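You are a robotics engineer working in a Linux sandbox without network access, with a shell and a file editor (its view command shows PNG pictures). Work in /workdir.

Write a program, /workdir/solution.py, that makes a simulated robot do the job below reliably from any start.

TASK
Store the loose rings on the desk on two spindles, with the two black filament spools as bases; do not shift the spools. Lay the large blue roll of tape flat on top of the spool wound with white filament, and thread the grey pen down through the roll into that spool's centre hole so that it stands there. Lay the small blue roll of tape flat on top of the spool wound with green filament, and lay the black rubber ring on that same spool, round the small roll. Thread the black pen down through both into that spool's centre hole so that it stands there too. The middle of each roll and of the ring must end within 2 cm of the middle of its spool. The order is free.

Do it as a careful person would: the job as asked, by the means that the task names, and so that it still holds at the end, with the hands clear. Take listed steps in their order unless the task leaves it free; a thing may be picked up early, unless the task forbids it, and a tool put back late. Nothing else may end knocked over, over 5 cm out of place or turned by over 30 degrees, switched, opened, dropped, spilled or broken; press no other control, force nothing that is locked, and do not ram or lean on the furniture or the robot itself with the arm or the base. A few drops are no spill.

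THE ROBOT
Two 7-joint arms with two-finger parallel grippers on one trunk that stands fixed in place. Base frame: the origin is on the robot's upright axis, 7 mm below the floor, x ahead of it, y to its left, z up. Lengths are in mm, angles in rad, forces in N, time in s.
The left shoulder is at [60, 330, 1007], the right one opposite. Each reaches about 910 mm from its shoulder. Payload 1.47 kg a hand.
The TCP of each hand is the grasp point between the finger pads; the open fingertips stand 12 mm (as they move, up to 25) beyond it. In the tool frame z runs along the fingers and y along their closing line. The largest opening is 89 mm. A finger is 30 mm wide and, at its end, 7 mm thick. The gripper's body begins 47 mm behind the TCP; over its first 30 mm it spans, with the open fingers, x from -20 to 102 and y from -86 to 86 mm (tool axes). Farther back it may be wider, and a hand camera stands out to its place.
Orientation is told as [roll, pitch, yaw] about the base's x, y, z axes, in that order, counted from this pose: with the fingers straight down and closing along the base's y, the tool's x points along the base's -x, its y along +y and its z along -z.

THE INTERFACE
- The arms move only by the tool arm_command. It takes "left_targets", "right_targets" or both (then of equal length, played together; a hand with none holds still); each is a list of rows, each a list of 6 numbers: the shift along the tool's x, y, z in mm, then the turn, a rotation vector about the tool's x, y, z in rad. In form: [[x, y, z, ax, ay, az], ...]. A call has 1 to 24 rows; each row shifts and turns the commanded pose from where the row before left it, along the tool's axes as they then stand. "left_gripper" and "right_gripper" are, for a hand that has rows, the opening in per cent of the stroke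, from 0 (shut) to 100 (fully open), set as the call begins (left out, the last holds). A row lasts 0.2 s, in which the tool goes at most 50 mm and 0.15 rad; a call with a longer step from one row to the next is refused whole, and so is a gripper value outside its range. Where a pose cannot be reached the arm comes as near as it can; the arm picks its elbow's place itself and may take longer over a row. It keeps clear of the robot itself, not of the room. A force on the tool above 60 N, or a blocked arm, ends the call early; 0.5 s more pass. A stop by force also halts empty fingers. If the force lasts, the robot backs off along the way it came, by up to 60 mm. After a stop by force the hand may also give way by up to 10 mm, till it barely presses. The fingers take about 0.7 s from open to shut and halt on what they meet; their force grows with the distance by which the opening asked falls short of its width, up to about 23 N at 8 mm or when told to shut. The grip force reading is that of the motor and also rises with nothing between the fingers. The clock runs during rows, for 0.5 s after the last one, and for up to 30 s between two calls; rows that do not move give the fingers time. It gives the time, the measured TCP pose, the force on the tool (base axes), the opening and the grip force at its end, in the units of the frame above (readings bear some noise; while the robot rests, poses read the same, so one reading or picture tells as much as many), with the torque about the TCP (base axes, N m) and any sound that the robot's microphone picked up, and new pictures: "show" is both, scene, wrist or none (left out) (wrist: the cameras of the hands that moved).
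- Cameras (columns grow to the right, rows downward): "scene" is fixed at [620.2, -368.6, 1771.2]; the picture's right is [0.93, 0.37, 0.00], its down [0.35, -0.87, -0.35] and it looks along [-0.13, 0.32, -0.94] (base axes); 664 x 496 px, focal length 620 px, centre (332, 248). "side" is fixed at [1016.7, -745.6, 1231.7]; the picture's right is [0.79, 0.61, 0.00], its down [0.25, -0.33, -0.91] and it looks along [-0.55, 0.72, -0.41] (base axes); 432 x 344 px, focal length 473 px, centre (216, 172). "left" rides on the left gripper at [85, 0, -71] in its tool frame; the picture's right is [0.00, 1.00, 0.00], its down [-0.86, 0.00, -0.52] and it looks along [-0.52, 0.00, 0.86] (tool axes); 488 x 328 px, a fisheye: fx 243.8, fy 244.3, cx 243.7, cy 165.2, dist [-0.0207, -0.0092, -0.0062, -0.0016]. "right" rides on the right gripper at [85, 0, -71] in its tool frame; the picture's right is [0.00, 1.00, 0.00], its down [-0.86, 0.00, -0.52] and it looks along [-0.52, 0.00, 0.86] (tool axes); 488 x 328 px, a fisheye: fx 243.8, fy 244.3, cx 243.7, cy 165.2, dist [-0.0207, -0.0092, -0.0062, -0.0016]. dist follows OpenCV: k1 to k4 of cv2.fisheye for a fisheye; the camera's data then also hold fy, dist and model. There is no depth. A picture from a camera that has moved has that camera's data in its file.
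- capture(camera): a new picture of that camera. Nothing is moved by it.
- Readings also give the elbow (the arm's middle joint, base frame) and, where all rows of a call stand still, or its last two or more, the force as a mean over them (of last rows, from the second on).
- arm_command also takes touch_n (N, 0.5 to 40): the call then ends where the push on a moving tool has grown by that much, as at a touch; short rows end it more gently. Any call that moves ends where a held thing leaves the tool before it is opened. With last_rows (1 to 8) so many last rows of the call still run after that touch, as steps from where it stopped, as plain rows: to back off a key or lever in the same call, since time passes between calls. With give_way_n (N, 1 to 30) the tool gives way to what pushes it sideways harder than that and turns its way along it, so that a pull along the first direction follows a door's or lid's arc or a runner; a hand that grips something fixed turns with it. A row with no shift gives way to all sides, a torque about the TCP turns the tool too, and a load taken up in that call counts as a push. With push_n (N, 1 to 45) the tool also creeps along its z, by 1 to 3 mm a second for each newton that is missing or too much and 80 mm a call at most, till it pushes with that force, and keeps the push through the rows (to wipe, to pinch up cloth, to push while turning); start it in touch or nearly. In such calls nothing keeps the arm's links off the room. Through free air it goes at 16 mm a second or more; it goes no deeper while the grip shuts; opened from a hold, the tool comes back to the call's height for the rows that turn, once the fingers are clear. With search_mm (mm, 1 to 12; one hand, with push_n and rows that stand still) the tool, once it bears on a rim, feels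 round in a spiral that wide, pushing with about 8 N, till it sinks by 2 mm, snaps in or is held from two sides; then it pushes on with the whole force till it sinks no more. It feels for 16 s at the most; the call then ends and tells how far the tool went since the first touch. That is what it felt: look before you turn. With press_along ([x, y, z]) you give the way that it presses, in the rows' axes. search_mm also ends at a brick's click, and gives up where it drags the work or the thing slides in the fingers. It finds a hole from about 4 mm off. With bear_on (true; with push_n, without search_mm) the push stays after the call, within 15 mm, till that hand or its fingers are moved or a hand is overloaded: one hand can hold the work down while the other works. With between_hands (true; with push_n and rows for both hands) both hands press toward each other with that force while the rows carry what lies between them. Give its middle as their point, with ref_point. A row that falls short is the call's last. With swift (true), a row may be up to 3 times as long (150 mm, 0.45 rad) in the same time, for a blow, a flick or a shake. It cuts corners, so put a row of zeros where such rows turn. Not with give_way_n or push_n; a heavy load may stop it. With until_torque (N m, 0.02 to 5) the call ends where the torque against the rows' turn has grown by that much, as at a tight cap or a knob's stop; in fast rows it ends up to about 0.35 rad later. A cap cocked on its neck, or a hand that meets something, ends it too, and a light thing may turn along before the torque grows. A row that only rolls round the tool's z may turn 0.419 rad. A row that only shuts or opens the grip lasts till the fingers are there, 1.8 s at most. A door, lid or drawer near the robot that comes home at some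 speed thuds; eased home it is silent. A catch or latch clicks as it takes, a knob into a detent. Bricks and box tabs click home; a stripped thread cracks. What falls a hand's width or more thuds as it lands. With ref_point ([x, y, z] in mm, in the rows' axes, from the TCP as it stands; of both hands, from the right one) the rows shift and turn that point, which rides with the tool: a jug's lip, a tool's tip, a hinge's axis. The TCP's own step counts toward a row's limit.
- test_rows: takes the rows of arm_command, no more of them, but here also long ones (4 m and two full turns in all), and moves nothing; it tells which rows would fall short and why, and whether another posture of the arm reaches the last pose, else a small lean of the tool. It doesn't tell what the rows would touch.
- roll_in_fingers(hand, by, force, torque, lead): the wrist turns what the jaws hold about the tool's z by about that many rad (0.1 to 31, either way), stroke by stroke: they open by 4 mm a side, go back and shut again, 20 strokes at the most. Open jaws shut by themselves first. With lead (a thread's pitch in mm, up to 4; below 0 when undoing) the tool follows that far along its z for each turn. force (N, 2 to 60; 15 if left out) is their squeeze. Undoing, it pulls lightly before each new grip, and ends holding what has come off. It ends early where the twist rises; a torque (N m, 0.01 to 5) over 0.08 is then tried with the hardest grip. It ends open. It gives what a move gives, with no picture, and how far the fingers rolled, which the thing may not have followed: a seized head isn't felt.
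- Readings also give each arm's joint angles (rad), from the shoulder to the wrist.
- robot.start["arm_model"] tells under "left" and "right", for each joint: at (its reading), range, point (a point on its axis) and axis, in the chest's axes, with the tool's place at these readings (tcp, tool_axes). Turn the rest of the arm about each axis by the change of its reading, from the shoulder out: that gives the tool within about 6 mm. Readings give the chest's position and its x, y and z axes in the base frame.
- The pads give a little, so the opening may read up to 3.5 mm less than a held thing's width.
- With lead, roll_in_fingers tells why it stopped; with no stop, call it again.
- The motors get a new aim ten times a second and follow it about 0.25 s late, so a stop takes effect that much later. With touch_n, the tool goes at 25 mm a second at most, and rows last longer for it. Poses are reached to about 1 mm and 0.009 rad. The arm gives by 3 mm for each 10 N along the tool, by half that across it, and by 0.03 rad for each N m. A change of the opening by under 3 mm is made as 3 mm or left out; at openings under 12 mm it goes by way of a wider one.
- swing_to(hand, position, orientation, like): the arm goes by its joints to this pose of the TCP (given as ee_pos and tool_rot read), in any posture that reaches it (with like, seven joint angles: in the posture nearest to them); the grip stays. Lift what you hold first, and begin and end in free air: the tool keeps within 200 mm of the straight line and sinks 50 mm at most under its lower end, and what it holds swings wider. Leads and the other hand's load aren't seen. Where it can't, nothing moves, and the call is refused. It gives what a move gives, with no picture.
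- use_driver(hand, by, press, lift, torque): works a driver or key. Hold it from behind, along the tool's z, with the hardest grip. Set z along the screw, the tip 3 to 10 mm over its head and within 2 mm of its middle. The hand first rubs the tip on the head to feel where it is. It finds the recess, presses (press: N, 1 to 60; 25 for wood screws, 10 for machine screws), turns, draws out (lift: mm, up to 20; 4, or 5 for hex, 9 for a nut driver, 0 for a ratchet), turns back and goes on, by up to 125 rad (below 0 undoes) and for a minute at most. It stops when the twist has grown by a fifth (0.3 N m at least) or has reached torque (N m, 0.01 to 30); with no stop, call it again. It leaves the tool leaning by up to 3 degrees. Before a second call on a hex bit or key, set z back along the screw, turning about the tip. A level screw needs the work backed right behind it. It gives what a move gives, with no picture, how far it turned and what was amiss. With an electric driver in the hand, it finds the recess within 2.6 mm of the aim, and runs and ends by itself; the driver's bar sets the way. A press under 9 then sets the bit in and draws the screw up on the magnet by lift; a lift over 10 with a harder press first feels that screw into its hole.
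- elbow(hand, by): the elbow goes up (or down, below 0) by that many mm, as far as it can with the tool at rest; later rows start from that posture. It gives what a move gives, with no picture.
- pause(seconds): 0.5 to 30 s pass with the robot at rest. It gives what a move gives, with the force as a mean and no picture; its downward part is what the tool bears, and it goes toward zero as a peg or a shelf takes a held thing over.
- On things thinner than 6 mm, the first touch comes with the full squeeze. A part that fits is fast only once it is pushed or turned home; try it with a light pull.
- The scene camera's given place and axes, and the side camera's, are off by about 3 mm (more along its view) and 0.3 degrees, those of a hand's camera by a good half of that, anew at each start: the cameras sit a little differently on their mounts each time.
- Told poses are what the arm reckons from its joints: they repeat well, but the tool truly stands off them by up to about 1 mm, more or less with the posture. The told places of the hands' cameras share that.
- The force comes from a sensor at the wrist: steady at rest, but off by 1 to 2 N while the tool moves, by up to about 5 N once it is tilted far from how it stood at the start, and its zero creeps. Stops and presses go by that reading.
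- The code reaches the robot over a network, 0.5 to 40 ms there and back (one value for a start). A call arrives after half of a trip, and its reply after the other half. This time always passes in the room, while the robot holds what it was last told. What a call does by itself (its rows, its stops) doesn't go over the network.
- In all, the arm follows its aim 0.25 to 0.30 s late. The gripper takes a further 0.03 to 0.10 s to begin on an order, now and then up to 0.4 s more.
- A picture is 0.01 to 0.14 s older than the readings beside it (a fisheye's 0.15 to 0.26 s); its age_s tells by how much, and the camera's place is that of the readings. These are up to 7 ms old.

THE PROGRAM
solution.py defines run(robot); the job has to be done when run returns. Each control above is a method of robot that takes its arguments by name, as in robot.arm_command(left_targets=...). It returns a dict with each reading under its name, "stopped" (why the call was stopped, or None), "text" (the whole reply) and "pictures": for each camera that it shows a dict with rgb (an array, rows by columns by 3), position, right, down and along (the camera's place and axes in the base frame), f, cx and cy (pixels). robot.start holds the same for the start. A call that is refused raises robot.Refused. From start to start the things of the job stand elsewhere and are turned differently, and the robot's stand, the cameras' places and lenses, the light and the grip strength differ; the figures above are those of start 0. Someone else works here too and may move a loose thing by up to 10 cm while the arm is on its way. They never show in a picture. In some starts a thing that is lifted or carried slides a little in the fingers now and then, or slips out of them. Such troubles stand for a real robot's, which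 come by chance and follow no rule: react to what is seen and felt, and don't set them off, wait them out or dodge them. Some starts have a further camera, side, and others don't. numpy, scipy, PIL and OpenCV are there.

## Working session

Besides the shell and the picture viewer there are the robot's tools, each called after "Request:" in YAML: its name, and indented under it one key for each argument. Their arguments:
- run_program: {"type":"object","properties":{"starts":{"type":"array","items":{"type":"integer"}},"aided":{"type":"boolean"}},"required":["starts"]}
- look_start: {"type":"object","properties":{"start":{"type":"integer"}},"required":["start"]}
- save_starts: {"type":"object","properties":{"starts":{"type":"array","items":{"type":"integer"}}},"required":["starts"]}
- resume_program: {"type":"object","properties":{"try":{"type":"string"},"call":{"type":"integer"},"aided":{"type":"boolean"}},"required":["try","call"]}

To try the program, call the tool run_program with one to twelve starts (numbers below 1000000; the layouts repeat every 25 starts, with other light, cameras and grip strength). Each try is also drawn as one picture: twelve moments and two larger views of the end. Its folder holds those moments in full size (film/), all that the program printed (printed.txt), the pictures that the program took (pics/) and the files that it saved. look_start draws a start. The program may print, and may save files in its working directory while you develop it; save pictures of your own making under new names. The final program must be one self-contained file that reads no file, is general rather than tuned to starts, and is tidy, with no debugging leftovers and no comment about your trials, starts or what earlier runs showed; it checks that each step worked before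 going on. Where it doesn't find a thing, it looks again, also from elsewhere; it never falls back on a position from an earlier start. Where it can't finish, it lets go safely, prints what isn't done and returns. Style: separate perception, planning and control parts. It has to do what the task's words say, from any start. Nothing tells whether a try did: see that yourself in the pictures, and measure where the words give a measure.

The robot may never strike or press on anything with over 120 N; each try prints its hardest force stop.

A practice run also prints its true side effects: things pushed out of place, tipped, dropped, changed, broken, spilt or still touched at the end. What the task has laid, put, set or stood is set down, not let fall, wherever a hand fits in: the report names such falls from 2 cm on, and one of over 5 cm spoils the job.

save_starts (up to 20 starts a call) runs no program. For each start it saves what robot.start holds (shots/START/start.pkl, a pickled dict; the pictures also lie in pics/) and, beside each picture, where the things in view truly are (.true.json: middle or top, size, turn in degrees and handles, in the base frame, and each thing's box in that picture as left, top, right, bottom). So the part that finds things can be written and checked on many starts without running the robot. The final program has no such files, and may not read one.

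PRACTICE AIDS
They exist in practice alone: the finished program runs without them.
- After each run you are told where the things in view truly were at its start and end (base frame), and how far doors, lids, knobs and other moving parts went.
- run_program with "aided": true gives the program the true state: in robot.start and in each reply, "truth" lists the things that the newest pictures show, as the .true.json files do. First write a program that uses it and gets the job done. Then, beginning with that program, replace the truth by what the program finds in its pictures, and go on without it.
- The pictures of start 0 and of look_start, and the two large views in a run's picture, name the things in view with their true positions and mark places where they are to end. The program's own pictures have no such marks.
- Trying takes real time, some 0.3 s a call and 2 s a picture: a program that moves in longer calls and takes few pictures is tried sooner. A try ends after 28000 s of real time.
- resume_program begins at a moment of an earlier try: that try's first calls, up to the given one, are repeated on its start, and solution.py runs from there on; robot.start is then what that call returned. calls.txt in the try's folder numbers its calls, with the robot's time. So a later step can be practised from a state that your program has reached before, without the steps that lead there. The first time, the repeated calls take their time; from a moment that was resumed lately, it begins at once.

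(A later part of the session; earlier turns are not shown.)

View /tmp/m.png

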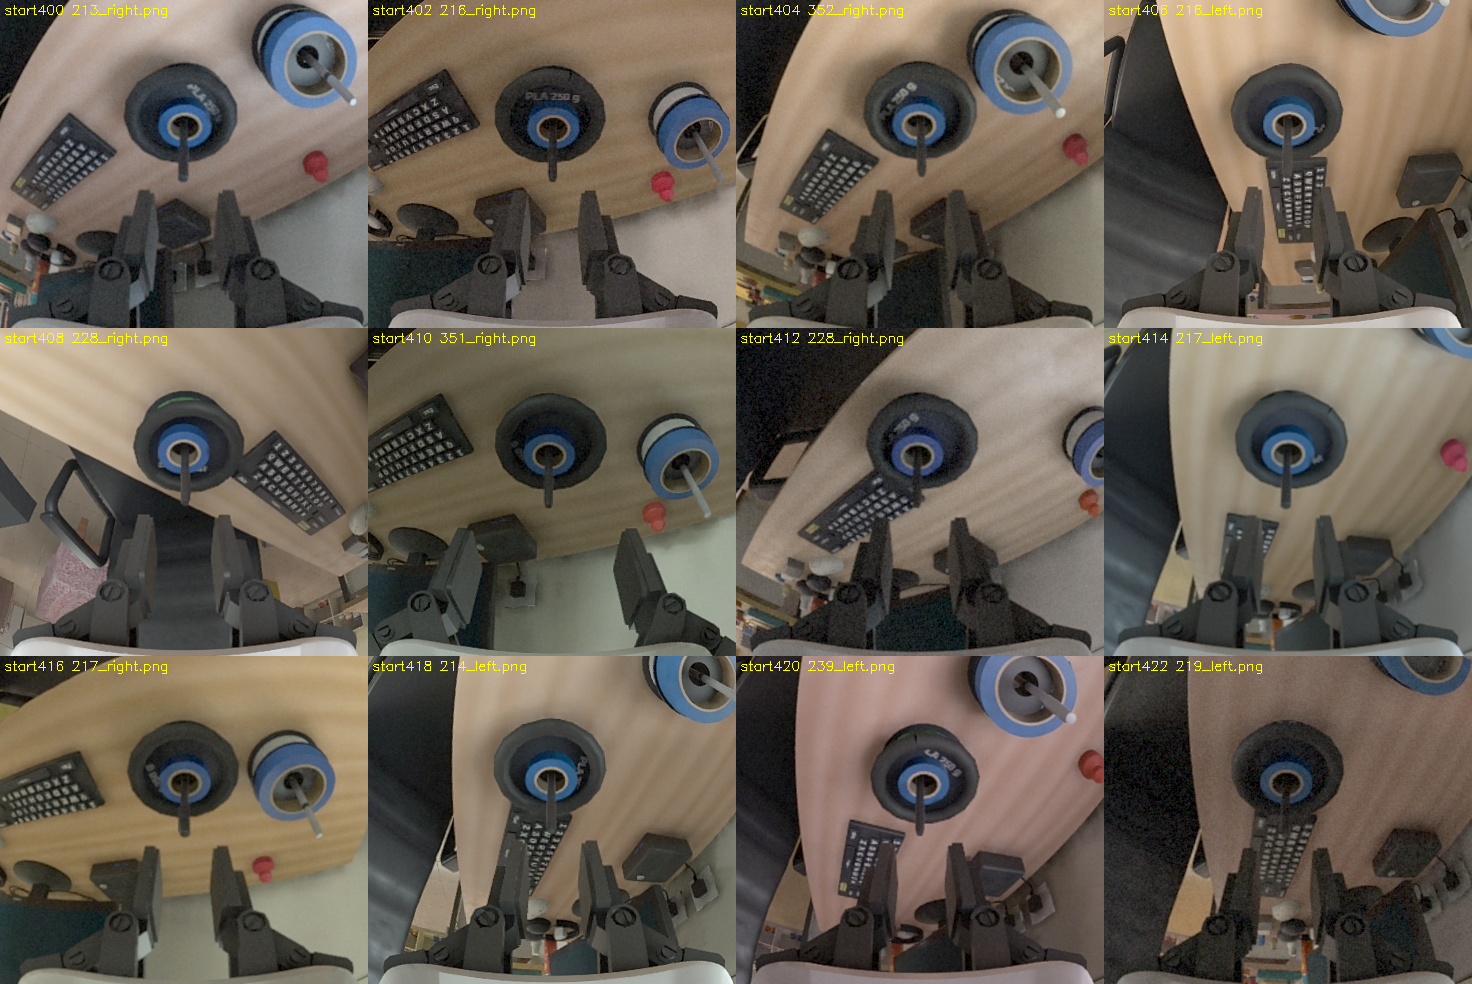

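View /tmp/a.png

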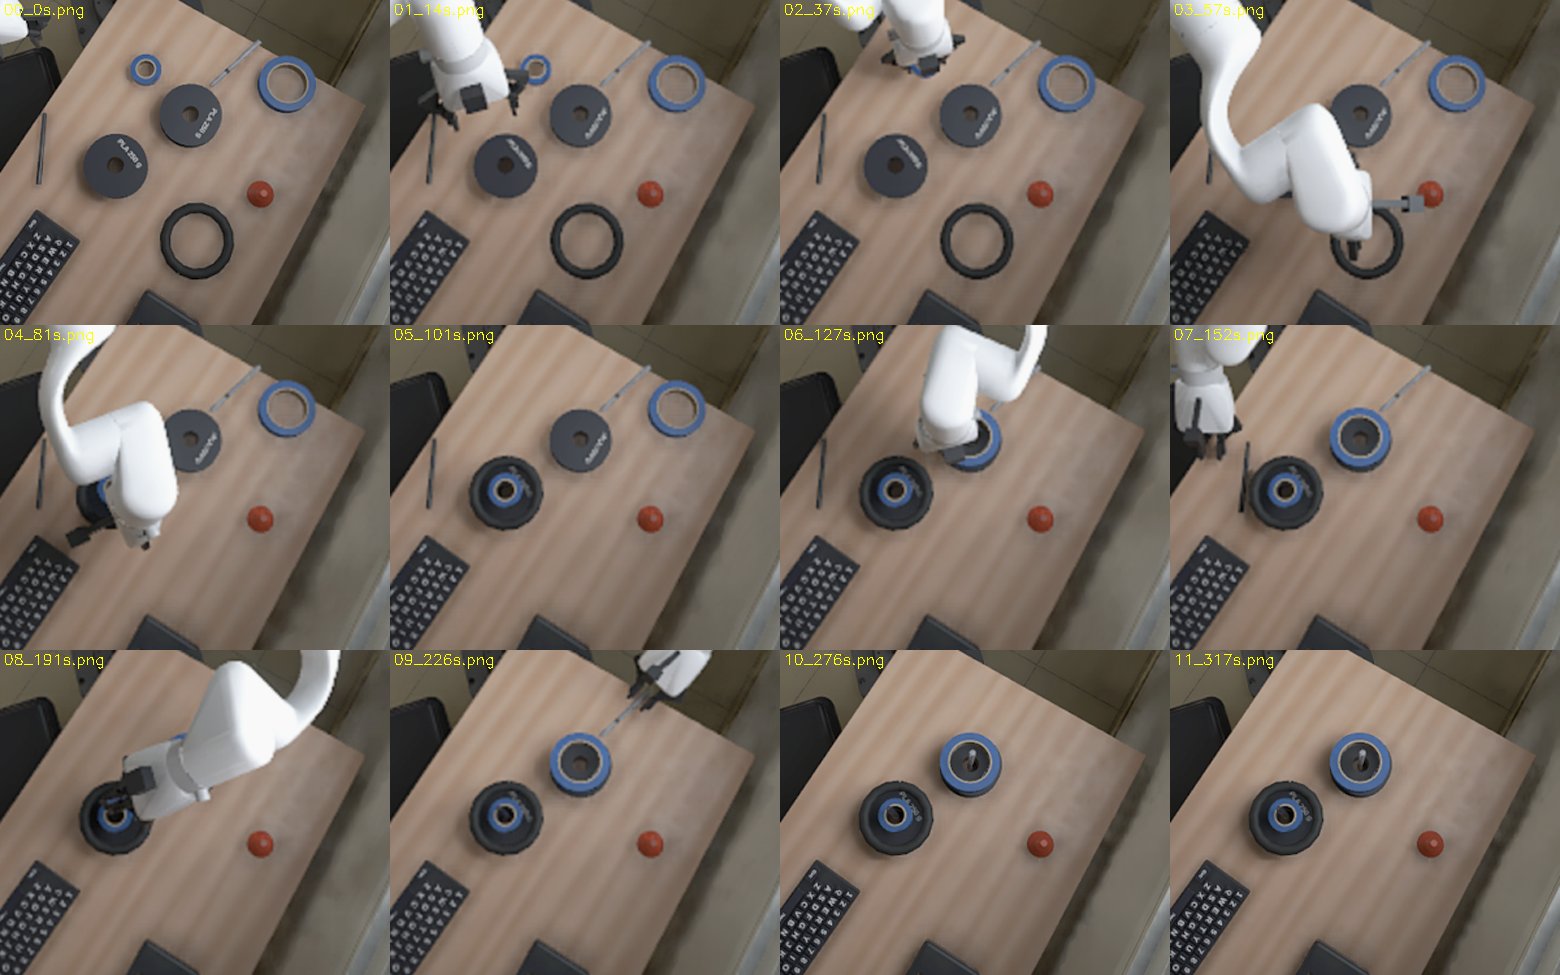

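```bash
cd /workdir && cmp solution.py dev/final_v5.py && echo same && wc -l solution.py && python -m py_compile solution.py && grep -n -E "open\(|imwrite|pickle|truth|np\.load|np\.save|\.json" solution.py | head -20; sed -n 1,60p solution.py
```

```text
same
1977 solution.py
"""Stores two rolls of tape and a rubber ring on two filament spools, with a pen as each spindle.

The parts, in order: the model of the workplace, perception, planning, control and the job.
Lengths are in mm and angles in rad; a pose is a 4 x 4 matrix in the base frame.
"""
from contextlib import suppress
from dataclasses import dataclass, field, replace
from functools import lru_cache
from itertools import product, takewhile
from time import process_time

import cv2
import numpy as np
from scipy import ndimage
from scipy.spatial.distance import cdist
from scipy.spatial.transform import Rotation
from scipy.special import softmax

# ======================================================================================
# Model of the workplace
# ======================================================================================

HANDS = ("left", "right")
UP = np.array([0.0, 0.0, 1.0])
LEVEL = np.array([1.0, 1.0, 0.0])
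TCP = np.zeros(3)
FINGERS_DOWN = np.diag([-1.0, 1.0, -1.0])
FULL_OPENING = 89.0
FINGER_WIDTH = 30.0
CAMERA_PLACE = np.array([85.0, 0.0, -71.0])


@dataclass(frozen=True)
class Shape:
    """A round body: the radii of its bore and its outside, its length, its edges' radius."""
    inner: float
    outer: float
    length: float
    rounding: float = 0.0


WHITE_SPOOL, GREEN_SPOOL = "white spool", "green spool"
LARGE_ROLL, SMALL_ROLL, RING = "large roll", "small roll", "rubber ring"
GREY_PEN, BLACK_PEN, TOY = "grey pen", "black pen", "red toy"
SPOOLS = (WHITE_SPOOL, GREEN_SPOOL)
ROLLS = (LARGE_ROLL, SMALL_ROLL)
PENS = (GREY_PEN, BLACK_PEN)
SPOOL_SHAPE = Shape(15.5, 59.5, 40.0)
PEN_SHAPE = Shape(0.0, 4.6, 140.0)
SHAPES = {
    WHITE_SPOOL: SPOOL_SHAPE, GREEN_SPOOL: SPOOL_SHAPE, GREY_PEN: PEN_SHAPE, BLACK_PEN: PEN_SHAPE,
    LARGE_ROLL: Shape(38.0, 56.0, 25.0), SMALL_ROLL: Shape(17.0, 31.0, 19.0),
    RING: Shape(49.4, 68.6, 19.2, 9.6), TOY: Shape(0.0, 30.0, 54.0),
}
# What goes on which spool, in working order: the pens come last, as they stand in the way.
BASE_OF = {SMALL_ROLL: GREEN_SPOOL, RING: GREEN_SPOOL, LARGE_ROLL: WHITE_SPOOL,
           BLACK_PEN: GREEN_SPOOL, GREY_PEN: WHITE_SPOOL}
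CENTRED = 15.0
SPINDLE_PLAY = 28.0
# A ring that has tipped off a spool comes to rest about this far out and at this slant.
```

Request:
run_program:
  starts: [401,403,405,407,409,411,413,415,417,419,421,423]

```text
start 401: the program ran to its end; ended at 313 s after 209 calls; force stops 0; side effects: none; picture: runs/061_start401/film.png
truly, at the start (base frame, mm): masking tape middle [299.0, 668.0, 756.0], turned 85.0 degrees; filament spool middle [489.0, 411.0, 764.0], turned -168.0 degrees; pen middle [352.0, 308.0, 748.0], turned 118.0 degrees; insulating tape middle [306.0, 540.0, 753.0], turned -99.0 degrees; filament spool middle [649.0, 394.0, 764.0], turned 1.0 degrees; ball stand middle [646.0, 604.0, 754.0], turned 1.0 degrees; pen middle [566.0, 291.0, 748.0], turned -171.0 degrees; flannel shirt middle [-147.0, 752.0, 1443.0], turned 0.0 degrees
truly, at the end (base frame, mm): masking tape middle [489.0, 409.0, 796.0], turned 46.0 degrees; filament spool middle [489.0, 411.0, 764.0], turned -168.0 degrees; pen middle [491.0, 410.0, 814.0], turned 122.0 degrees; insulating tape middle [650.0, 394.0, 793.0], turned -134.0 degrees; filament spool middle [649.0, 394.0, 764.0], turned 1.0 degrees; ball stand middle [641.0, 395.0, 794.0], turned -24.0 degrees; pen middle [649.0, 394.0, 814.0], turned 49.0 degrees; flannel shirt middle [-147.0, 752.0, 1443.0], turned 0.0 degrees
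truly, parts that move: keyboard one key slides from 0 (shut) to 3 (open) mm: -0 at the start, -0 to -0 on the way, -0 at the end; keyboard letter q key slides from 0 (shut) to 3 (open) mm: -0 at the start, -0 to -0 on the way, -0 at the end; keyboard two key slides from 0 (shut) to 3 (open) mm: -0 at the start, -0 to -0 on the way, -0 at the end; keyboard letter a key slides from 0 (shut) to 3 (open) mm: -0 at the start, -0 to -0 on the way, -0 at the end; keyboard letter w key slides from 0 (shut) to 3 (open) mm: -0 at the start, -0 to -0 on the way, -0 at the end; keyboard esc key slides from 0 (shut) to 3 (open) mm: -0 at the start, -0 to -0 on the way, -0 at the end; keyboard letter z key slides from 0 (shut) to 3 (open) mm: -0 at the start, -0 to -0 on the way, -0 at the end; keyboard three key slides from 0 (shut) to 3 (open) mm: -0 at the start, -0 to -0 on the way, -0 at the end

start 403: the program ran to its end; ended at 345 s after 236 calls; force stops 0; side effects: none; picture: runs/061_start403/film.png
truly, at the start (base frame, mm): masking tape middle [614.0, 327.0, 750.0], turned 141.0 degrees; filament spool middle [586.0, 24.0, 757.0], turned -41.0 degrees; pen middle [375.0, -11.0, 742.0], turned -122.0 degrees; insulating tape middle [499.0, 177.0, 747.0], turned 15.0 degrees; filament spool middle [588.0, -201.0, 757.0], turned 45.0 degrees; ball stand middle [806.0, 18.0, 747.0], turned -41.0 degrees; pen middle [368.0, 56.0, 742.0], turned 42.0 degrees; keyboard esc key middle [724.0, -279.0, 752.0], slid to -0.0 (shut 0.0, open 3.0)
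truly, at the end (base frame, mm): masking tape middle [583.0, 22.0, 790.0], turned 115.0 degrees; filament spool middle [586.0, 24.0, 757.0], turned -41.0 degrees; pen middle [586.0, 23.0, 807.0], turned 130.0 degrees; insulating tape middle [587.0, -200.0, 787.0], turned -16.0 degrees; filament spool middle [588.0, -201.0, 757.0], turned 45.0 degrees; ball stand middle [584.0, -208.0, 787.0], turned -12.0 degrees; pen middle [588.0, -203.0, 807.0], turned 150.0 degrees; flannel shirt middle [312.0, 656.0, 1437.0], turned -41.0 degrees
truly, parts that move: keyboard esc key slides from 0 (shut) to 3 (open) mm: -0 at the start, -0 to -0 on the way, -0 at the end; keyboard letter z key slides from 0 (shut) to 3 (open) mm: -0 at the start, -0 to -0 on the way, -0 at the end; keyboard letter a key slides from 0 (shut) to 3 (open) mm: -0 at the start, -0 to -0 on the way, -0 at the end; keyboard letter q key slides from 0 (shut) to 3 (open) mm: -0 at the start, -0 to -0 on the way, -0 at the end; keyboard one key slides from 0 (shut) to 3 (open) mm: -0 at the start, -0 to -0 on the way, -0 at the end; keyboard letter x key slides from 0 (shut) to 3 (open) mm: -0 at the start, -0 to -0 on the way, -0 at the end; keyboard letter s key slides from 0 (shut) to 3 (open) mm: -0 at the start, -0 to -0 on the way, -0 at the end; keyboard letter w key slides from 0 (shut) to 3 (open) mm: -0 at the start, -0 to -0 on the way, -0 at the end
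Setback: the large roll slipped.

start 405: the program ran to its end; ended at 281 s after 186 calls; force stops 0; side effects: none; picture: runs/061_start405/film.png
truly, at the start (base frame, mm): masking tape middle [588.0, 158.0, 753.0], turned -114.0 degrees; filament spool middle [586.0, -67.0, 761.0], turned -46.0 degrees; pen middle [383.0, -64.0, 745.0], turned 170.0 degrees; insulating tape middle [459.0, 64.0, 750.0], turned 142.0 degrees; filament spool middle [581.0, -334.0, 761.0], turned -27.0 degrees; ball stand middle [786.0, -87.0, 751.0], turned 42.0 degrees; pen middle [514.0, -161.0, 745.0], turned 107.0 degrees; keyboard esc key middle [697.0, -380.0, 756.0], slid to -0.0 (shut 0.0, open 3.0); rubber stress toy middle [754.0, 47.0, 767.0], turned -46.0 degrees; keyboard letter z key middle [721.0, -376.0, 756.0], slid to -0.0 (shut 0.0, open 3.0); keyboard letter a key middle [731.0, -357.0, 756.0], slid to -0.0 (shut 0.0, open 3.0); keyboard letter q key middle [742.0, -340.0, 756.0], slid to -0.0 (shut 0.0, open 3.0); keyboard one key middle [751.0, -322.0, 756.0], slid to -0.0 (shut 0.0, open 3.0); keyboard letter x key middle [734.0, -391.0, 756.0], slid to -0.0 (shut 0.0, open 3.0); keyboard letter s key middle [743.0, -372.0, 756.0], slid to -0.0 (shut 0.0, open 3.0); keyboard letter w key middle [754.0, -355.0, 756.0], slid to -0.0 (shut 0.0, open 3.0)
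truly, at the end (base frame, mm): masking tape middle [587.0, -66.0, 793.0], turned -129.0 degrees; filament spool middle [586.0, -67.0, 761.0], turned -46.0 degrees; pen middle [586.0, -66.0, 811.0], turned -33.0 degrees; insulating tape middle [579.0, -332.0, 790.0], turned 92.0 degrees; filament spool middle [581.0, -334.0, 761.0], turned -27.0 degrees; ball stand middle [587.0, -329.0, 791.0], turned -132.0 degrees; pen middle [579.0, -331.0, 811.0], turned 120.0 degrees; flannel shirt middle [368.0, 587.0, 1440.0], turned -46.0 degrees
truly, parts that move: keyboard esc key slides from 0 (shut) to 3 (open) mm: -0 at the start, -0 to -0 on the way, -0 at the end; keyboard letter z key slides from 0 (shut) to 3 (open) mm: -0 at the start, -0 to -0 on the way, -0 at the end; keyboard letter a key slides from 0 (shut) to 3 (open) mm: -0 at the start, -0 to -0 on the way, -0 at the end; keyboard letter q key slides from 0 (shut) to 3 (open) mm: -0 at the start, -0 to -0 on the way, -0 at the end; keyboard one key slides from 0 (shut) to 3 (open) mm: -0 at the start, -0 to -0 on the way, -0 at the end; keyboard letter x key slides from 0 (shut) to 3 (open) mm: -0 at the start, -0 to -0 on the way, -0 at the end; keyboard letter s key slides from 0 (shut) to 3 (open) mm: -0 at the start, -0 to -0 on the way, -0 at the end; keyboard letter w key slides from 0 (shut) to 3 (open) mm: -0 at the start, -0 to -0 on the way, -0 at the end

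start 407: the program ran to its end; ended at 328 s after 205 calls; force stops 0; side effects: none; picture: runs/061_start407/film.png
truly, at the start (base frame, mm): masking tape middle [691.0, 175.0, 756.0], turned -46.0 degrees; filament spool middle [567.0, -61.0, 764.0], turned 55.0 degrees; pen middle [436.0, 30.0, 748.0], turned -133.0 degrees; insulating tape middle [527.0, 158.0, 753.0], turned 155.0 degrees; filament spool middle [620.0, -245.0, 764.0], turned -76.0 degrees; ball stand middle [806.0, -70.0, 754.0], turned -49.0 degrees; pen middle [423.0, -212.0, 748.0], turned 128.0 degrees; flannel shirt middle [408.0, 631.0, 1443.0], turned -49.0 degrees; keyboard esc key middle [683.0, -352.0, 759.0], slid to -0.0 (shut 0.0, open 3.0); keyboard letter z key middle [707.0, -350.0, 759.0], slid to -0.0 (shut 0.0, open 3.0); keyboard letter a key middle [718.0, -331.0, 759.0], slid to -0.0 (shut 0.0, open 3.0); keyboard letter x key middle [719.0, -365.0, 759.0], slid to -0.0 (shut 0.0, open 3.0); keyboard letter q key middle [730.0, -315.0, 759.0], slid to -0.0 (shut 0.0, open 3.0); keyboard letter s key middle [730.0, -347.0, 759.0], slid to -0.0 (shut 0.0, open 3.0); keyboard one key middle [740.0, -297.0, 759.0], slid to -0.0 (shut 0.0, open 3.0); keyboard letter c key middle [731.0, -380.0, 759.0], slid to -0.0 (shut 0.0, open 3.0)
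truly, at the end (base frame, mm): masking tape middle [565.0, -61.0, 796.0], turned -65.0 degrees; filament spool middle [567.0, -61.0, 764.0], turned 55.0 degrees; pen middle [569.0, -61.0, 814.0], turned 145.0 degrees; insulating tape middle [621.0, -246.0, 793.0], turned 109.0 degrees; filament spool middle [621.0, -245.0, 764.0], turned -76.0 degrees; ball stand middle [621.0, -238.0, 794.0], turned 140.0 degrees; pen middle [620.0, -244.0, 814.0], turned -120.0 degrees; flannel shirt middle [408.0, 631.0, 1443.0], turned -49.0 degrees
truly, parts that move: keyboard esc key slides from 0 (shut) to 3 (open) mm: -0 at the start, -0 to -0 on the way, -0 at the end; keyboard letter z key slides from 0 (shut) to 3 (open) mm: -0 at the start, -0 to -0 on the way, -0 at the end; keyboard letter a key slides from 0 (shut) to 3 (open) mm: -0 at the start, -0 to -0 on the way, -0 at the end; keyboard letter x key slides from 0 (shut) to 3 (open) mm: -0 at the start, -0 to -0 on the way, -0 at the end; keyboard letter q key slides from 0 (shut) to 3 (open) mm: -0 at the start, -0 to -0 on the way, -0 at the end; keyboard letter s key slides from 0 (shut) to 3 (open) mm: -0 at the start, -0 to -0 on the way, -0 at the end; keyboard one key slides from 0 (shut) to 3 (open) mm: -0 at the start, -0 to -0 on the way, -0 at the end; keyboard letter c key slides from 0 (shut) to 3 (open) mm: -0 at the start, -0 to -0 on the way, -0 at the end

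start 409: the program ran to its end; ended at 268 s after 183 calls; force stops 0; side effects: none; picture: runs/061_start409/film.png
truly, at the start (base frame, mm): masking tape middle [613.0, 158.0, 754.0], turned 165.0 degrees; filament spool middle [602.0, -47.0, 761.0], turned -43.0 degrees; pen middle [375.0, -57.0, 746.0], turned 32.0 degrees; insulating tape middle [504.0, 59.0, 751.0], turned -109.0 degrees; filament spool middle [686.0, -182.0, 761.0], turned -108.0 degrees; ball stand middle [821.0, -62.0, 751.0], turned -43.0 degrees; pen middle [460.0, -124.0, 746.0], turned 84.0 degrees; keyboard esc key middle [727.0, -355.0, 756.0], slid to -0.0 (shut 0.0, open 3.0); keyboard letter z key middle [751.0, -350.0, 756.0], slid to -0.0 (shut 0.0, open 3.0); keyboard letter a key middle [759.0, -331.0, 756.0], slid to -0.0 (shut 0.0, open 3.0); keyboard letter q key middle [769.0, -313.0, 756.0], slid to -0.0 (shut 0.0, open 3.0); keyboard letter x key middle [764.0, -364.0, 756.0], slid to -0.0 (shut 0.0, open 3.0); keyboard letter s key middle [773.0, -345.0, 756.0], slid to -0.0 (shut 0.0, open 3.0); keyboard one key middle [778.0, -294.0, 756.0], slid to -0.0 (shut 0.0, open 3.0); keyboard letter w key middle [783.0, -328.0, 756.0], slid to -0.0 (shut 0.0, open 3.0); rubber stress toy middle [765.0, 74.0, 767.0], turned -43.0 degrees
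truly, at the end (base frame, mm): masking tape middle [601.0, -45.0, 794.0], turned 144.0 degrees; filament spool middle [602.0, -47.0, 761.0], turned -43.0 degrees; pen middle [601.0, -48.0, 811.0], turned -20.0 degrees; insulating tape middle [686.0, -181.0, 791.0], turned -138.0 degrees; filament spool middle [686.0, -182.0, 761.0], turned -108.0 degrees; ball stand middle [681.0, -187.0, 791.0], turned -80.0 degrees; pen middle [685.0, -181.0, 811.0], turned 20.0 degrees; flannel shirt middle [356.0, 596.0, 1441.0], turned -44.0 degrees
truly, parts that move: keyboard esc key slides from 0 (shut) to 3 (open) mm: -0 at the start, -0 to -0 on the way, -0 at the end; keyboard letter z key slides from 0 (shut) to 3 (open) mm: -0 at the start, -0 to -0 on the way, -0 at the end; keyboard letter a key slides from 0 (shut) to 3 (open) mm: -0 at the start, -0 to -0 on the way, -0 at the end; keyboard letter q key slides from 0 (shut) to 3 (open) mm: -0 at the start, -0 to -0 on the way, -0 at the end; keyboard letter x key slides from 0 (shut) to 3 (open) mm: -0 at the start, -0 to -0 on the way, -0 at the end; keyboard letter s key slides from 0 (shut) to 3 (open) mm: -0 at the start, -0 to -0 on the way, -0 at the end; keyboard one key slides from 0 (shut) to 3 (open) mm: -0 at the start, -0 to -0 on the way, -0 at the end; keyboard letter w key slides from 0 (shut) to 3 (open) mm: -0 at the start, -0 to -0 on the way, -0 at the end

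start 411: the program ran to its end; ended at 335 s after 206 calls; force stops 0; side effects: none; picture: runs/061_start411/film.png
truly, at the start (base frame, mm): masking tape middle [668.0, 236.0, 746.0], turned 33.0 degrees; filament spool middle [602.0, 17.0, 754.0], turned -147.0 degrees; pen middle [402.0, 18.0, 738.0], turned 90.0 degrees; insulating tape middle [486.0, 167.0, 743.0], turned -84.0 degrees; filament spool middle [674.0, -148.0, 754.0], turned 152.0 degrees; ball stand middle [839.0, -36.0, 744.0], turned -41.0 degrees; pen middle [461.0, -179.0, 738.0], turned 106.0 degrees; flannel shirt middle [335.0, 624.0, 1433.0], turned -44.0 degrees; keyboard esc key middle [701.0, -330.0, 749.0], slid to -0.0 (shut 0.0, open 3.0); keyboard letter z key middle [725.0, -325.0, 749.0], slid to -0.0 (shut 0.0, open 3.0); keyboard letter a key middle [734.0, -306.0, 749.0], slid to -0.0 (shut 0.0, open 3.0); keyboard letter q key middle [744.0, -288.0, 749.0], slid to -0.0 (shut 0.0, open 3.0); keyboard one key middle [753.0, -269.0, 749.0], slid to -0.0 (shut 0.0, open 3.0); keyboard letter x key middle [738.0, -339.0, 749.0], slid to -0.0 (shut 0.0, open 3.0); keyboard letter s key middle [747.0, -320.0, 749.0], slid to -0.0 (shut 0.0, open 3.0); keyboard letter w key middle [757.0, -302.0, 749.0], slid to -0.0 (shut 0.0, open 3.0)
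truly, at the end (base frame, mm): masking tape middle [601.0, 16.0, 786.0], turned 13.0 degrees; filament spool middle [602.0, 17.0, 754.0], turned -147.0 degrees; pen middle [603.0, 16.0, 804.0], turned 127.0 degrees; insulating tape middle [673.0, -148.0, 783.0], turned -119.0 degrees; filament spool middle [674.0, -147.0, 754.0], turned 152.0 degrees; ball stand middle [670.0, -154.0, 784.0], turned 54.0 degrees; pen middle [674.0, -146.0, 804.0], turned 80.0 degrees; flannel shirt middle [335.0, 624.0, 1433.0], turned -44.0 degrees
truly, parts that move: keyboard esc key slides from 0 (shut) to 3 (open) mm: -0 at the start, -0 to -0 on the way, -0 at the end; keyboard letter z key slides from 0 (shut) to 3 (open) mm: -0 at the start, -0 to -0 on the way, -0 at the end; keyboard letter a key slides from 0 (shut) to 3 (open) mm: -0 at the start, -0 to -0 on the way, -0 at the end; keyboard letter q key slides from 0 (shut) to 3 (open) mm: -0 at the start, -0 to -0 on the way, -0 at the end; keyboard one key slides from 0 (shut) to 3 (open) mm: -0 at the start, -0 to -0 on the way, -0 at the end; keyboard letter x key slides from 0 (shut) to 3 (open) mm: -0 at the start, -0 to -0 on the way, -0 at the end; keyboard letter s key slides from 0 (shut) to 3 (open) mm: -0 at the start, -0 to -0 on the way, -0 at the end; keyboard letter w key slides from 0 (shut) to 3 (open) mm: -0 at the start, -0 to -0 on the way, -0 at the end

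start 413: the program ran to its end; ended at 368 s after 238 calls; force stops 0; side effects: none; picture: runs/061_start413/film.png
truly, at the start (base frame, mm): masking tape middle [634.0, 30.0, 756.0], turned -92.0 degrees; filament spool middle [513.0, -133.0, 763.0], turned 137.0 degrees; pen middle [519.0, 77.0, 748.0], turned -151.0 degrees; insulating tape middle [375.0, -76.0, 753.0], turned -32.0 degrees; filament spool middle [644.0, -322.0, 763.0], turned 87.0 degrees; ball stand middle [792.0, -194.0, 753.0], turned 52.0 degrees; pen middle [447.0, -243.0, 748.0], turned -78.0 degrees; rubber stress toy middle [787.0, -6.0, 769.0], turned -49.0 degrees; keyboard esc key middle [710.0, -430.0, 758.0], slid to -0.0 (shut 0.0, open 3.0); keyboard letter z key middle [734.0, -427.0, 758.0], slid to -0.0 (shut 0.0, open 3.0); keyboard letter a key middle [744.0, -409.0, 758.0], slid to -0.0 (shut 0.0, open 3.0); keyboard letter q key middle [756.0, -392.0, 758.0], slid to -0.0 (shut 0.0, open 3.0); keyboard letter x key middle [746.0, -442.0, 758.0], slid to -0.0 (shut 0.0, open 3.0); keyboard one key middle [767.0, -374.0, 758.0], slid to -0.0 (shut 0.0, open 3.0); keyboard letter s key middle [757.0, -424.0, 758.0], slid to -0.0 (shut 0.0, open 3.0); keyboard letter w key middle [768.0, -407.0, 758.0], slid to -0.0 (shut 0.0, open 3.0)
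truly, at the end (base frame, mm): masking tape middle [512.0, -133.0, 796.0], turned -101.0 degrees; filament spool middle [513.0, -133.0, 763.0], turned 137.0 degrees; pen middle [512.0, -136.0, 813.0], turned 139.0 degrees; insulating tape middle [644.0, -320.0, 793.0], turned -56.0 degrees; filament spool middle [645.0, -320.0, 763.0], turned 87.0 degrees; ball stand middle [635.0, -327.0, 793.0], turned 56.0 degrees; pen middle [643.0, -323.0, 813.0], turned 105.0 degrees; flannel shirt middle [427.0, 552.0, 1443.0], turned -49.0 degrees
truly, parts that move: keyboard esc key slides from 0 (shut) to 3 (open) mm: -0 at the start, -0 to -0 on the way, -0 at the end; keyboard letter z key slides from 0 (shut) to 3 (open) mm: -0 at the start, -0 to -0 on the way, -0 at the end; keyboard letter a key slides from 0 (shut) to 3 (open) mm: -0 at the start, -0 to -0 on the way, -0 at the end; keyboard letter q key slides from 0 (shut) to 3 (open) mm: -0 at the start, -0 to -0 on the way, -0 at the end; keyboard letter x key slides from 0 (shut) to 3 (open) mm: -0 at the start, -0 to -0 on the way, -0 at the end; keyboard one key slides from 0 (shut) to 3 (open) mm: -0 at the start, -0 to -0 on the way, -0 at the end; keyboard letter s key slides from 0 (shut) to 3 (open) mm: -0 at the start, -0 to -0 on the way, -0 at the end; keyboard letter w key slides from 0 (shut) to 3 (open) mm: -0 at the start, -0 to -0 on the way, -0 at the end
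Setback: the large roll slipped.

start 415: the program ran to its end; ended at 382 s after 244 calls; force stops 0; side effects: none; picture: runs/061_start415/film.png
truly, at the start (base frame, mm): masking tape middle [715.0, 155.0, 743.0], turned 32.0 degrees; filament spool middle [563.0, -44.0, 750.0], turned 126.0 degrees; pen middle [378.0, -30.0, 735.0], turned -37.0 degrees; insulating tape middle [524.0, 141.0, 740.0], turned 22.0 degrees; filament spool middle [676.0, -236.0, 750.0], turned -152.0 degrees; ball stand middle [829.0, -80.0, 740.0], turned 46.0 degrees; pen middle [464.0, -199.0, 735.0], turned -33.0 degrees; keyboard esc key middle [724.0, -354.0, 745.0], slid to -0.0 (shut 0.0, open 3.0); keyboard letter z key middle [748.0, -351.0, 745.0], slid to -0.0 (shut 0.0, open 3.0); keyboard letter a key middle [758.0, -333.0, 745.0], slid to -0.0 (shut 0.0, open 3.0); keyboard letter x key middle [760.0, -367.0, 745.0], slid to -0.0 (shut 0.0, open 3.0); keyboard letter s key middle [770.0, -348.0, 745.0], slid to -0.0 (shut 0.0, open 3.0); keyboard letter q key middle [770.0, -316.0, 745.0], slid to -0.0 (shut 0.0, open 3.0); keyboard letter c key middle [772.0, -382.0, 745.0], slid to -0.0 (shut 0.0, open 3.0); keyboard letter w key middle [782.0, -332.0, 745.0], slid to -0.0 (shut 0.0, open 3.0); keyboard letter d key middle [782.0, -364.0, 745.0], slid to -0.0 (shut 0.0, open 3.0)
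truly, at the end (base frame, mm): masking tape middle [563.0, -42.0, 783.0], turned 11.0 degrees; filament spool middle [563.0, -44.0, 750.0], turned 126.0 degrees; pen middle [564.0, -41.0, 800.0], turned -40.0 degrees; insulating tape middle [676.0, -236.0, 780.0], turned -23.0 degrees; filament spool middle [676.0, -237.0, 750.0], turned -152.0 degrees; ball stand middle [681.0, -231.0, 780.0], turned -35.0 degrees; pen middle [677.0, -235.0, 800.0], turned -100.0 degrees
truly, parts that move: keyboard esc key slides from 0 (shut) to 3 (open) mm: -0 at the start, -0 to -0 on the way, -0 at the end; keyboard letter z key slides from 0 (shut) to 3 (open) mm: -0 at the start, -0 to -0 on the way, -0 at the end; keyboard letter a key slides from 0 (shut) to 3 (open) mm: -0 at the start, -0 to -0 on the way, -0 at the end; keyboard letter x key slides from 0 (shut) to 3 (open) mm: -0 at the start, -0 to -0 on the way, -0 at the end; keyboard letter s key slides from 0 (shut) to 3 (open) mm: -0 at the start, -0 to -0 on the way, -0 at the end; keyboard letter q key slides from 0 (shut) to 3 (open) mm: -0 at the start, -0 to -0 on the way, -0 at the end; keyboard letter c key slides from 0 (shut) to 3 (open) mm: -0 at the start, -0 to -0 on the way, -0 at the end; keyboard letter w key slides from 0 (shut) to 3 (open) mm: -0 at the start, -0 to -0 on the way, -0 at the end
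Setback: the rubber ring did not go down to its place.

start 417: the program ran to its end; ended at 276 s after 180 calls; force stops 0; side effects: none; picture: runs/061_start417/film.png
truly, at the start (base frame, mm): masking tape middle [413.0, 609.0, 757.0], turned 13.0 degrees; filament spool middle [535.0, 419.0, 765.0], turned -7.0 degrees; pen middle [454.0, 288.0, 749.0], turned -149.0 degrees; insulating tape middle [344.0, 376.0, 754.0], turned 106.0 degrees; filament spool middle [685.0, 175.0, 765.0], turned 158.0 degrees; ball stand middle [743.0, 569.0, 755.0], turned 12.0 degrees; pen middle [445.0, 170.0, 749.0], turned -161.0 degrees; rubber stress toy middle [596.0, 568.0, 771.0], turned -7.0 degrees
truly, at the end (base frame, mm): masking tape middle [537.0, 417.0, 797.0], turned -17.0 degrees; filament spool middle [535.0, 419.0, 765.0], turned -7.0 degrees; pen middle [536.0, 417.0, 815.0], turned 0.0 degrees; insulating tape middle [685.0, 175.0, 794.0], turned 86.0 degrees; filament spool middle [684.0, 175.0, 765.0], turned 158.0 degrees; ball stand middle [678.0, 169.0, 795.0], turned -23.0 degrees; pen middle [685.0, 175.0, 815.0], turned -52.0 degrees; flannel shirt middle [-44.0, 741.0, 1444.0], turned -7.0 degrees
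truly, parts that move: keyboard one key slides from 0 (shut) to 3 (open) mm: -0 at the start, -0 to -0 on the way, -0 at the end; keyboard letter q key slides from 0 (shut) to 3 (open) mm: -0 at the start, -0 to -0 on the way, -0 at the end; keyboard esc key slides from 0 (shut) to 3 (open) mm: -0 at the start, -0 to -0 on the way, -0 at the end; keyboard letter a key slides from 0 (shut) to 3 (open) mm: -0 at the start, -0 to -0 on the way, -0 at the end; keyboard letter z key slides from 0 (shut) to 3 (open) mm: -0 at the start, -0 to -0 on the way, -0 at the end; keyboard letter s key slides from 0 (shut) to 3 (open) mm: -0 at the start, -0 to -0 on the way, -0 at the end; keyboard letter w key slides from 0 (shut) to 3 (open) mm: -0 at the start, -0 to -0 on the way, -0 at the end; keyboard two key slides from 0 (shut) to 3 (open) mm: -0 at the start, -0 to -0 on the way, -0 at the end

start 419: the program ran to its end; ended at 282 s after 181 calls; force stops 0; side effects: none; picture: runs/061_start419/film.png
truly, at the start (base frame, mm): masking tape middle [470.0, 639.0, 761.0], turned -40.0 degrees; filament spool middle [536.0, 399.0, 768.0], turned -5.0 degrees; pen middle [305.0, 280.0, 753.0], turned 77.0 degrees; insulating tape middle [425.0, 475.0, 758.0], turned 103.0 degrees; filament spool middle [689.0, 310.0, 768.0], turned 31.0 degrees; ball stand middle [718.0, 522.0, 758.0], turned -5.0 degrees; pen middle [504.0, 194.0, 753.0], turned -176.0 degrees; rubber stress toy middle [590.0, 595.0, 774.0], turned -5.0 degrees
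truly, at the end (base frame, mm): masking tape middle [534.0, 398.0, 801.0], turned -69.0 degrees; filament spool middle [536.0, 399.0, 768.0], turned -5.0 degrees; pen middle [535.0, 399.0, 819.0], turned -170.0 degrees; insulating tape middle [688.0, 311.0, 798.0], turned 77.0 degrees; filament spool middle [689.0, 310.0, 768.0], turned 31.0 degrees; ball stand middle [684.0, 304.0, 798.0], turned -15.0 degrees; pen middle [687.0, 312.0, 819.0], turned -30.0 degrees; flannel shirt middle [-54.0, 754.0, 1448.0], turned -6.0 degrees
truly, parts that move: keyboard one key slides from 0 (shut) to 3 (open) mm: -0 at the start, -0 to -0 on the way, -0 at the end; keyboard letter q key slides from 0 (shut) to 3 (open) mm: -0 at the start, -0 to -0 on the way, -0 at the end; keyboard letter a key slides from 0 (shut) to 3 (open) mm: -0 at the start, -0 to -0 on the way, -0 at the end; keyboard esc key slides from 0 (shut) to 3 (open) mm: -0 at the start, -0 to -0 on the way, -0 at the end; keyboard two key slides from 0 (shut) to 3 (open) mm: -0 at the start, -0 to -0 on the way, -0 at the end; keyboard letter z key slides from 0 (shut) to 3 (open) mm: -0 at the start, -0 to -0 on the way, -0 at the end; keyboard letter w key slides from 0 (shut) to 3 (open) mm: -0 at the start, -0 to -0 on the way, -0 at the end; keyboard letter s key slides from 0 (shut) to 3 (open) mm: -0 at the start, -0 to -0 on the way, -0 at the end

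start 421: the program ran to its end; ended at 285 s after 189 calls; force stops 0; side effects: none; picture: runs/061_start421/film.png
truly, at the start (base frame, mm): masking tape middle [718.0, 205.0, 744.0], turned -42.0 degrees; filament spool middle [654.0, 36.0, 752.0], turned -127.0 degrees; pen middle [402.0, 48.0, 736.0], turned -127.0 degrees; insulating tape middle [552.0, 94.0, 741.0], turned 139.0 degrees; filament spool middle [693.0, -140.0, 752.0], turned 43.0 degrees; ball stand middle [837.0, -11.0, 742.0], turned -42.0 degrees; pen middle [540.0, -203.0, 736.0], turned 157.0 degrees; flannel shirt middle [357.0, 638.0, 1431.0], turned -42.0 degrees; keyboard esc key middle [749.0, -306.0, 747.0], slid to -0.0 (shut 0.0, open 3.0); keyboard letter z key middle [772.0, -300.0, 747.0], slid to -0.0 (shut 0.0, open 3.0); keyboard letter a key middle [780.0, -281.0, 747.0], slid to -0.0 (shut 0.0, open 3.0); keyboard letter q key middle [790.0, -263.0, 747.0], slid to -0.0 (shut 0.0, open 3.0); keyboard one key middle [798.0, -243.0, 747.0], slid to -0.0 (shut 0.0, open 3.0); keyboard letter x key middle [786.0, -314.0, 747.0], slid to -0.0 (shut 0.0, open 3.0); keyboard letter s key middle [794.0, -294.0, 747.0], slid to -0.0 (shut 0.0, open 3.0); keyboard letter w key middle [804.0, -277.0, 747.0], slid to -0.0 (shut 0.0, open 3.0)
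truly, at the end (base frame, mm): masking tape middle [653.0, 34.0, 784.0], turned -57.0 degrees; filament spool middle [654.0, 36.0, 752.0], turned -127.0 degrees; pen middle [656.0, 35.0, 802.0], turned -80.0 degrees; insulating tape middle [693.0, -140.0, 781.0], turned 108.0 degrees; filament spool middle [693.0, -140.0, 752.0], turned 43.0 degrees; ball stand middle [696.0, -144.0, 782.0], turned 18.0 degrees; pen middle [693.0, -139.0, 802.0], turned -150.0 degrees; flannel shirt middle [357.0, 638.0, 1431.0], turned -42.0 degrees
truly, parts that move: keyboard esc key slides from 0 (shut) to 3 (open) mm: -0 at the start, -0 to -0 on the way, -0 at the end; keyboard letter z key slides from 0 (shut) to 3 (open) mm: -0 at the start, -0 to -0 on the way, -0 at the end; keyboard letter a key slides from 0 (shut) to 3 (open) mm: -0 at the start, -0 to -0 on the way, -0 at the end; keyboard letter q key slides from 0 (shut) to 3 (open) mm: -0 at the start, -0 to -0 on the way, -0 at the end; keyboard one key slides from 0 (shut) to 3 (open) mm: -0 at the start, -0 to -0 on the way, -0 at the end; keyboard letter x key slides from 0 (shut) to 3 (open) mm: -0 at the start, -0 to -0 on the way, -0 at the end; keyboard letter s key slides from 0 (shut) to 3 (open) mm: -0 at the start, -0 to -0 on the way, -0 at the end; keyboard letter w key slides from 0 (shut) to 3 (open) mm: -0 at the start, -0 to -0 on the way, -0 at the end

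start 423: the program ran to its end; ended at 288 s after 187 calls; force stops 0; side effects: none; picture: runs/061_start423/film.png
truly, at the start (base frame, mm): masking tape middle [652.0, 164.0, 748.0], turned -136.0 degrees; filament spool middle [617.0, -43.0, 755.0], turned 172.0 degrees; pen middle [401.0, -70.0, 740.0], turned -164.0 degrees; insulating tape middle [566.0, 91.0, 745.0], turned -61.0 degrees; filament spool middle [681.0, -224.0, 755.0], turned 19.0 degrees; ball stand middle [816.0, -105.0, 745.0], turned -49.0 degrees; pen middle [389.0, -194.0, 740.0], turned -53.0 degrees; keyboard esc key middle [695.0, -388.0, 750.0], slid to -0.0 (shut 0.0, open 3.0); keyboard letter z key middle [719.0, -385.0, 750.0], slid to -0.0 (shut 0.0, open 3.0); keyboard letter a key middle [729.0, -367.0, 750.0], slid to -0.0 (shut 0.0, open 3.0); keyboard letter x key middle [731.0, -401.0, 750.0], slid to -0.0 (shut 0.0, open 3.0); keyboard letter s key middle [741.0, -382.0, 750.0], slid to -0.0 (shut 0.0, open 3.0); keyboard letter q key middle [741.0, -350.0, 750.0], slid to -0.0 (shut 0.0, open 3.0); keyboard letter c key middle [743.0, -416.0, 750.0], slid to -0.0 (shut 0.0, open 3.0); keyboard letter w key middle [753.0, -366.0, 750.0], slid to -0.0 (shut 0.0, open 3.0); keyboard letter d key middle [753.0, -398.0, 750.0], slid to -0.0 (shut 0.0, open 3.0)
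truly, at the end (base frame, mm): masking tape middle [617.0, -41.0, 788.0], turned -156.0 degrees; filament spool middle [617.0, -43.0, 755.0], turned 172.0 degrees; pen middle [617.0, -43.0, 805.0], turned -177.0 degrees; insulating tape middle [680.0, -224.0, 785.0], turned -90.0 degrees; filament spool middle [681.0, -224.0, 755.0], turned 19.0 degrees; ball stand middle [689.0, -223.0, 785.0], turned -146.0 degrees; pen middle [680.0, -223.0, 805.0], turned -177.0 degrees; flannel shirt middle [414.0, 594.0, 1435.0], turned -49.0 degrees
truly, parts that move: keyboard esc key slides from 0 (shut) to 3 (open) mm: -0 at the start, -0 to -0 on the way, -0 at the end; keyboard letter z key slides from 0 (shut) to 3 (open) mm: -0 at the start, -0 to -0 on the way, -0 at the end; keyboard letter a key slides from 0 (shut) to 3 (open) mm: -0 at the start, -0 to -0 on the way, -0 at the end; keyboard letter x key slides from 0 (shut) to 3 (open) mm: -0 at the start, -0 to -0 on the way, -0 at the end; keyboard letter s key slides from 0 (shut) to 3 (open) mm: -0 at the start, -0 to -0 on the way, -0 at the end; keyboard letter q key slides from 0 (shut) to 3 (open) mm: -0 at the start, -0 to -0 on the way, -0 at the end; keyboard letter c key slides from 0 (shut) to 3 (open) mm: -0 at the start, -0 to -0 on the way, -0 at the end; keyboard letter w key slides from 0 (shut) to 3 (open) mm: -0 at the start, -0 to -0 on the way, -0 at the end
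```

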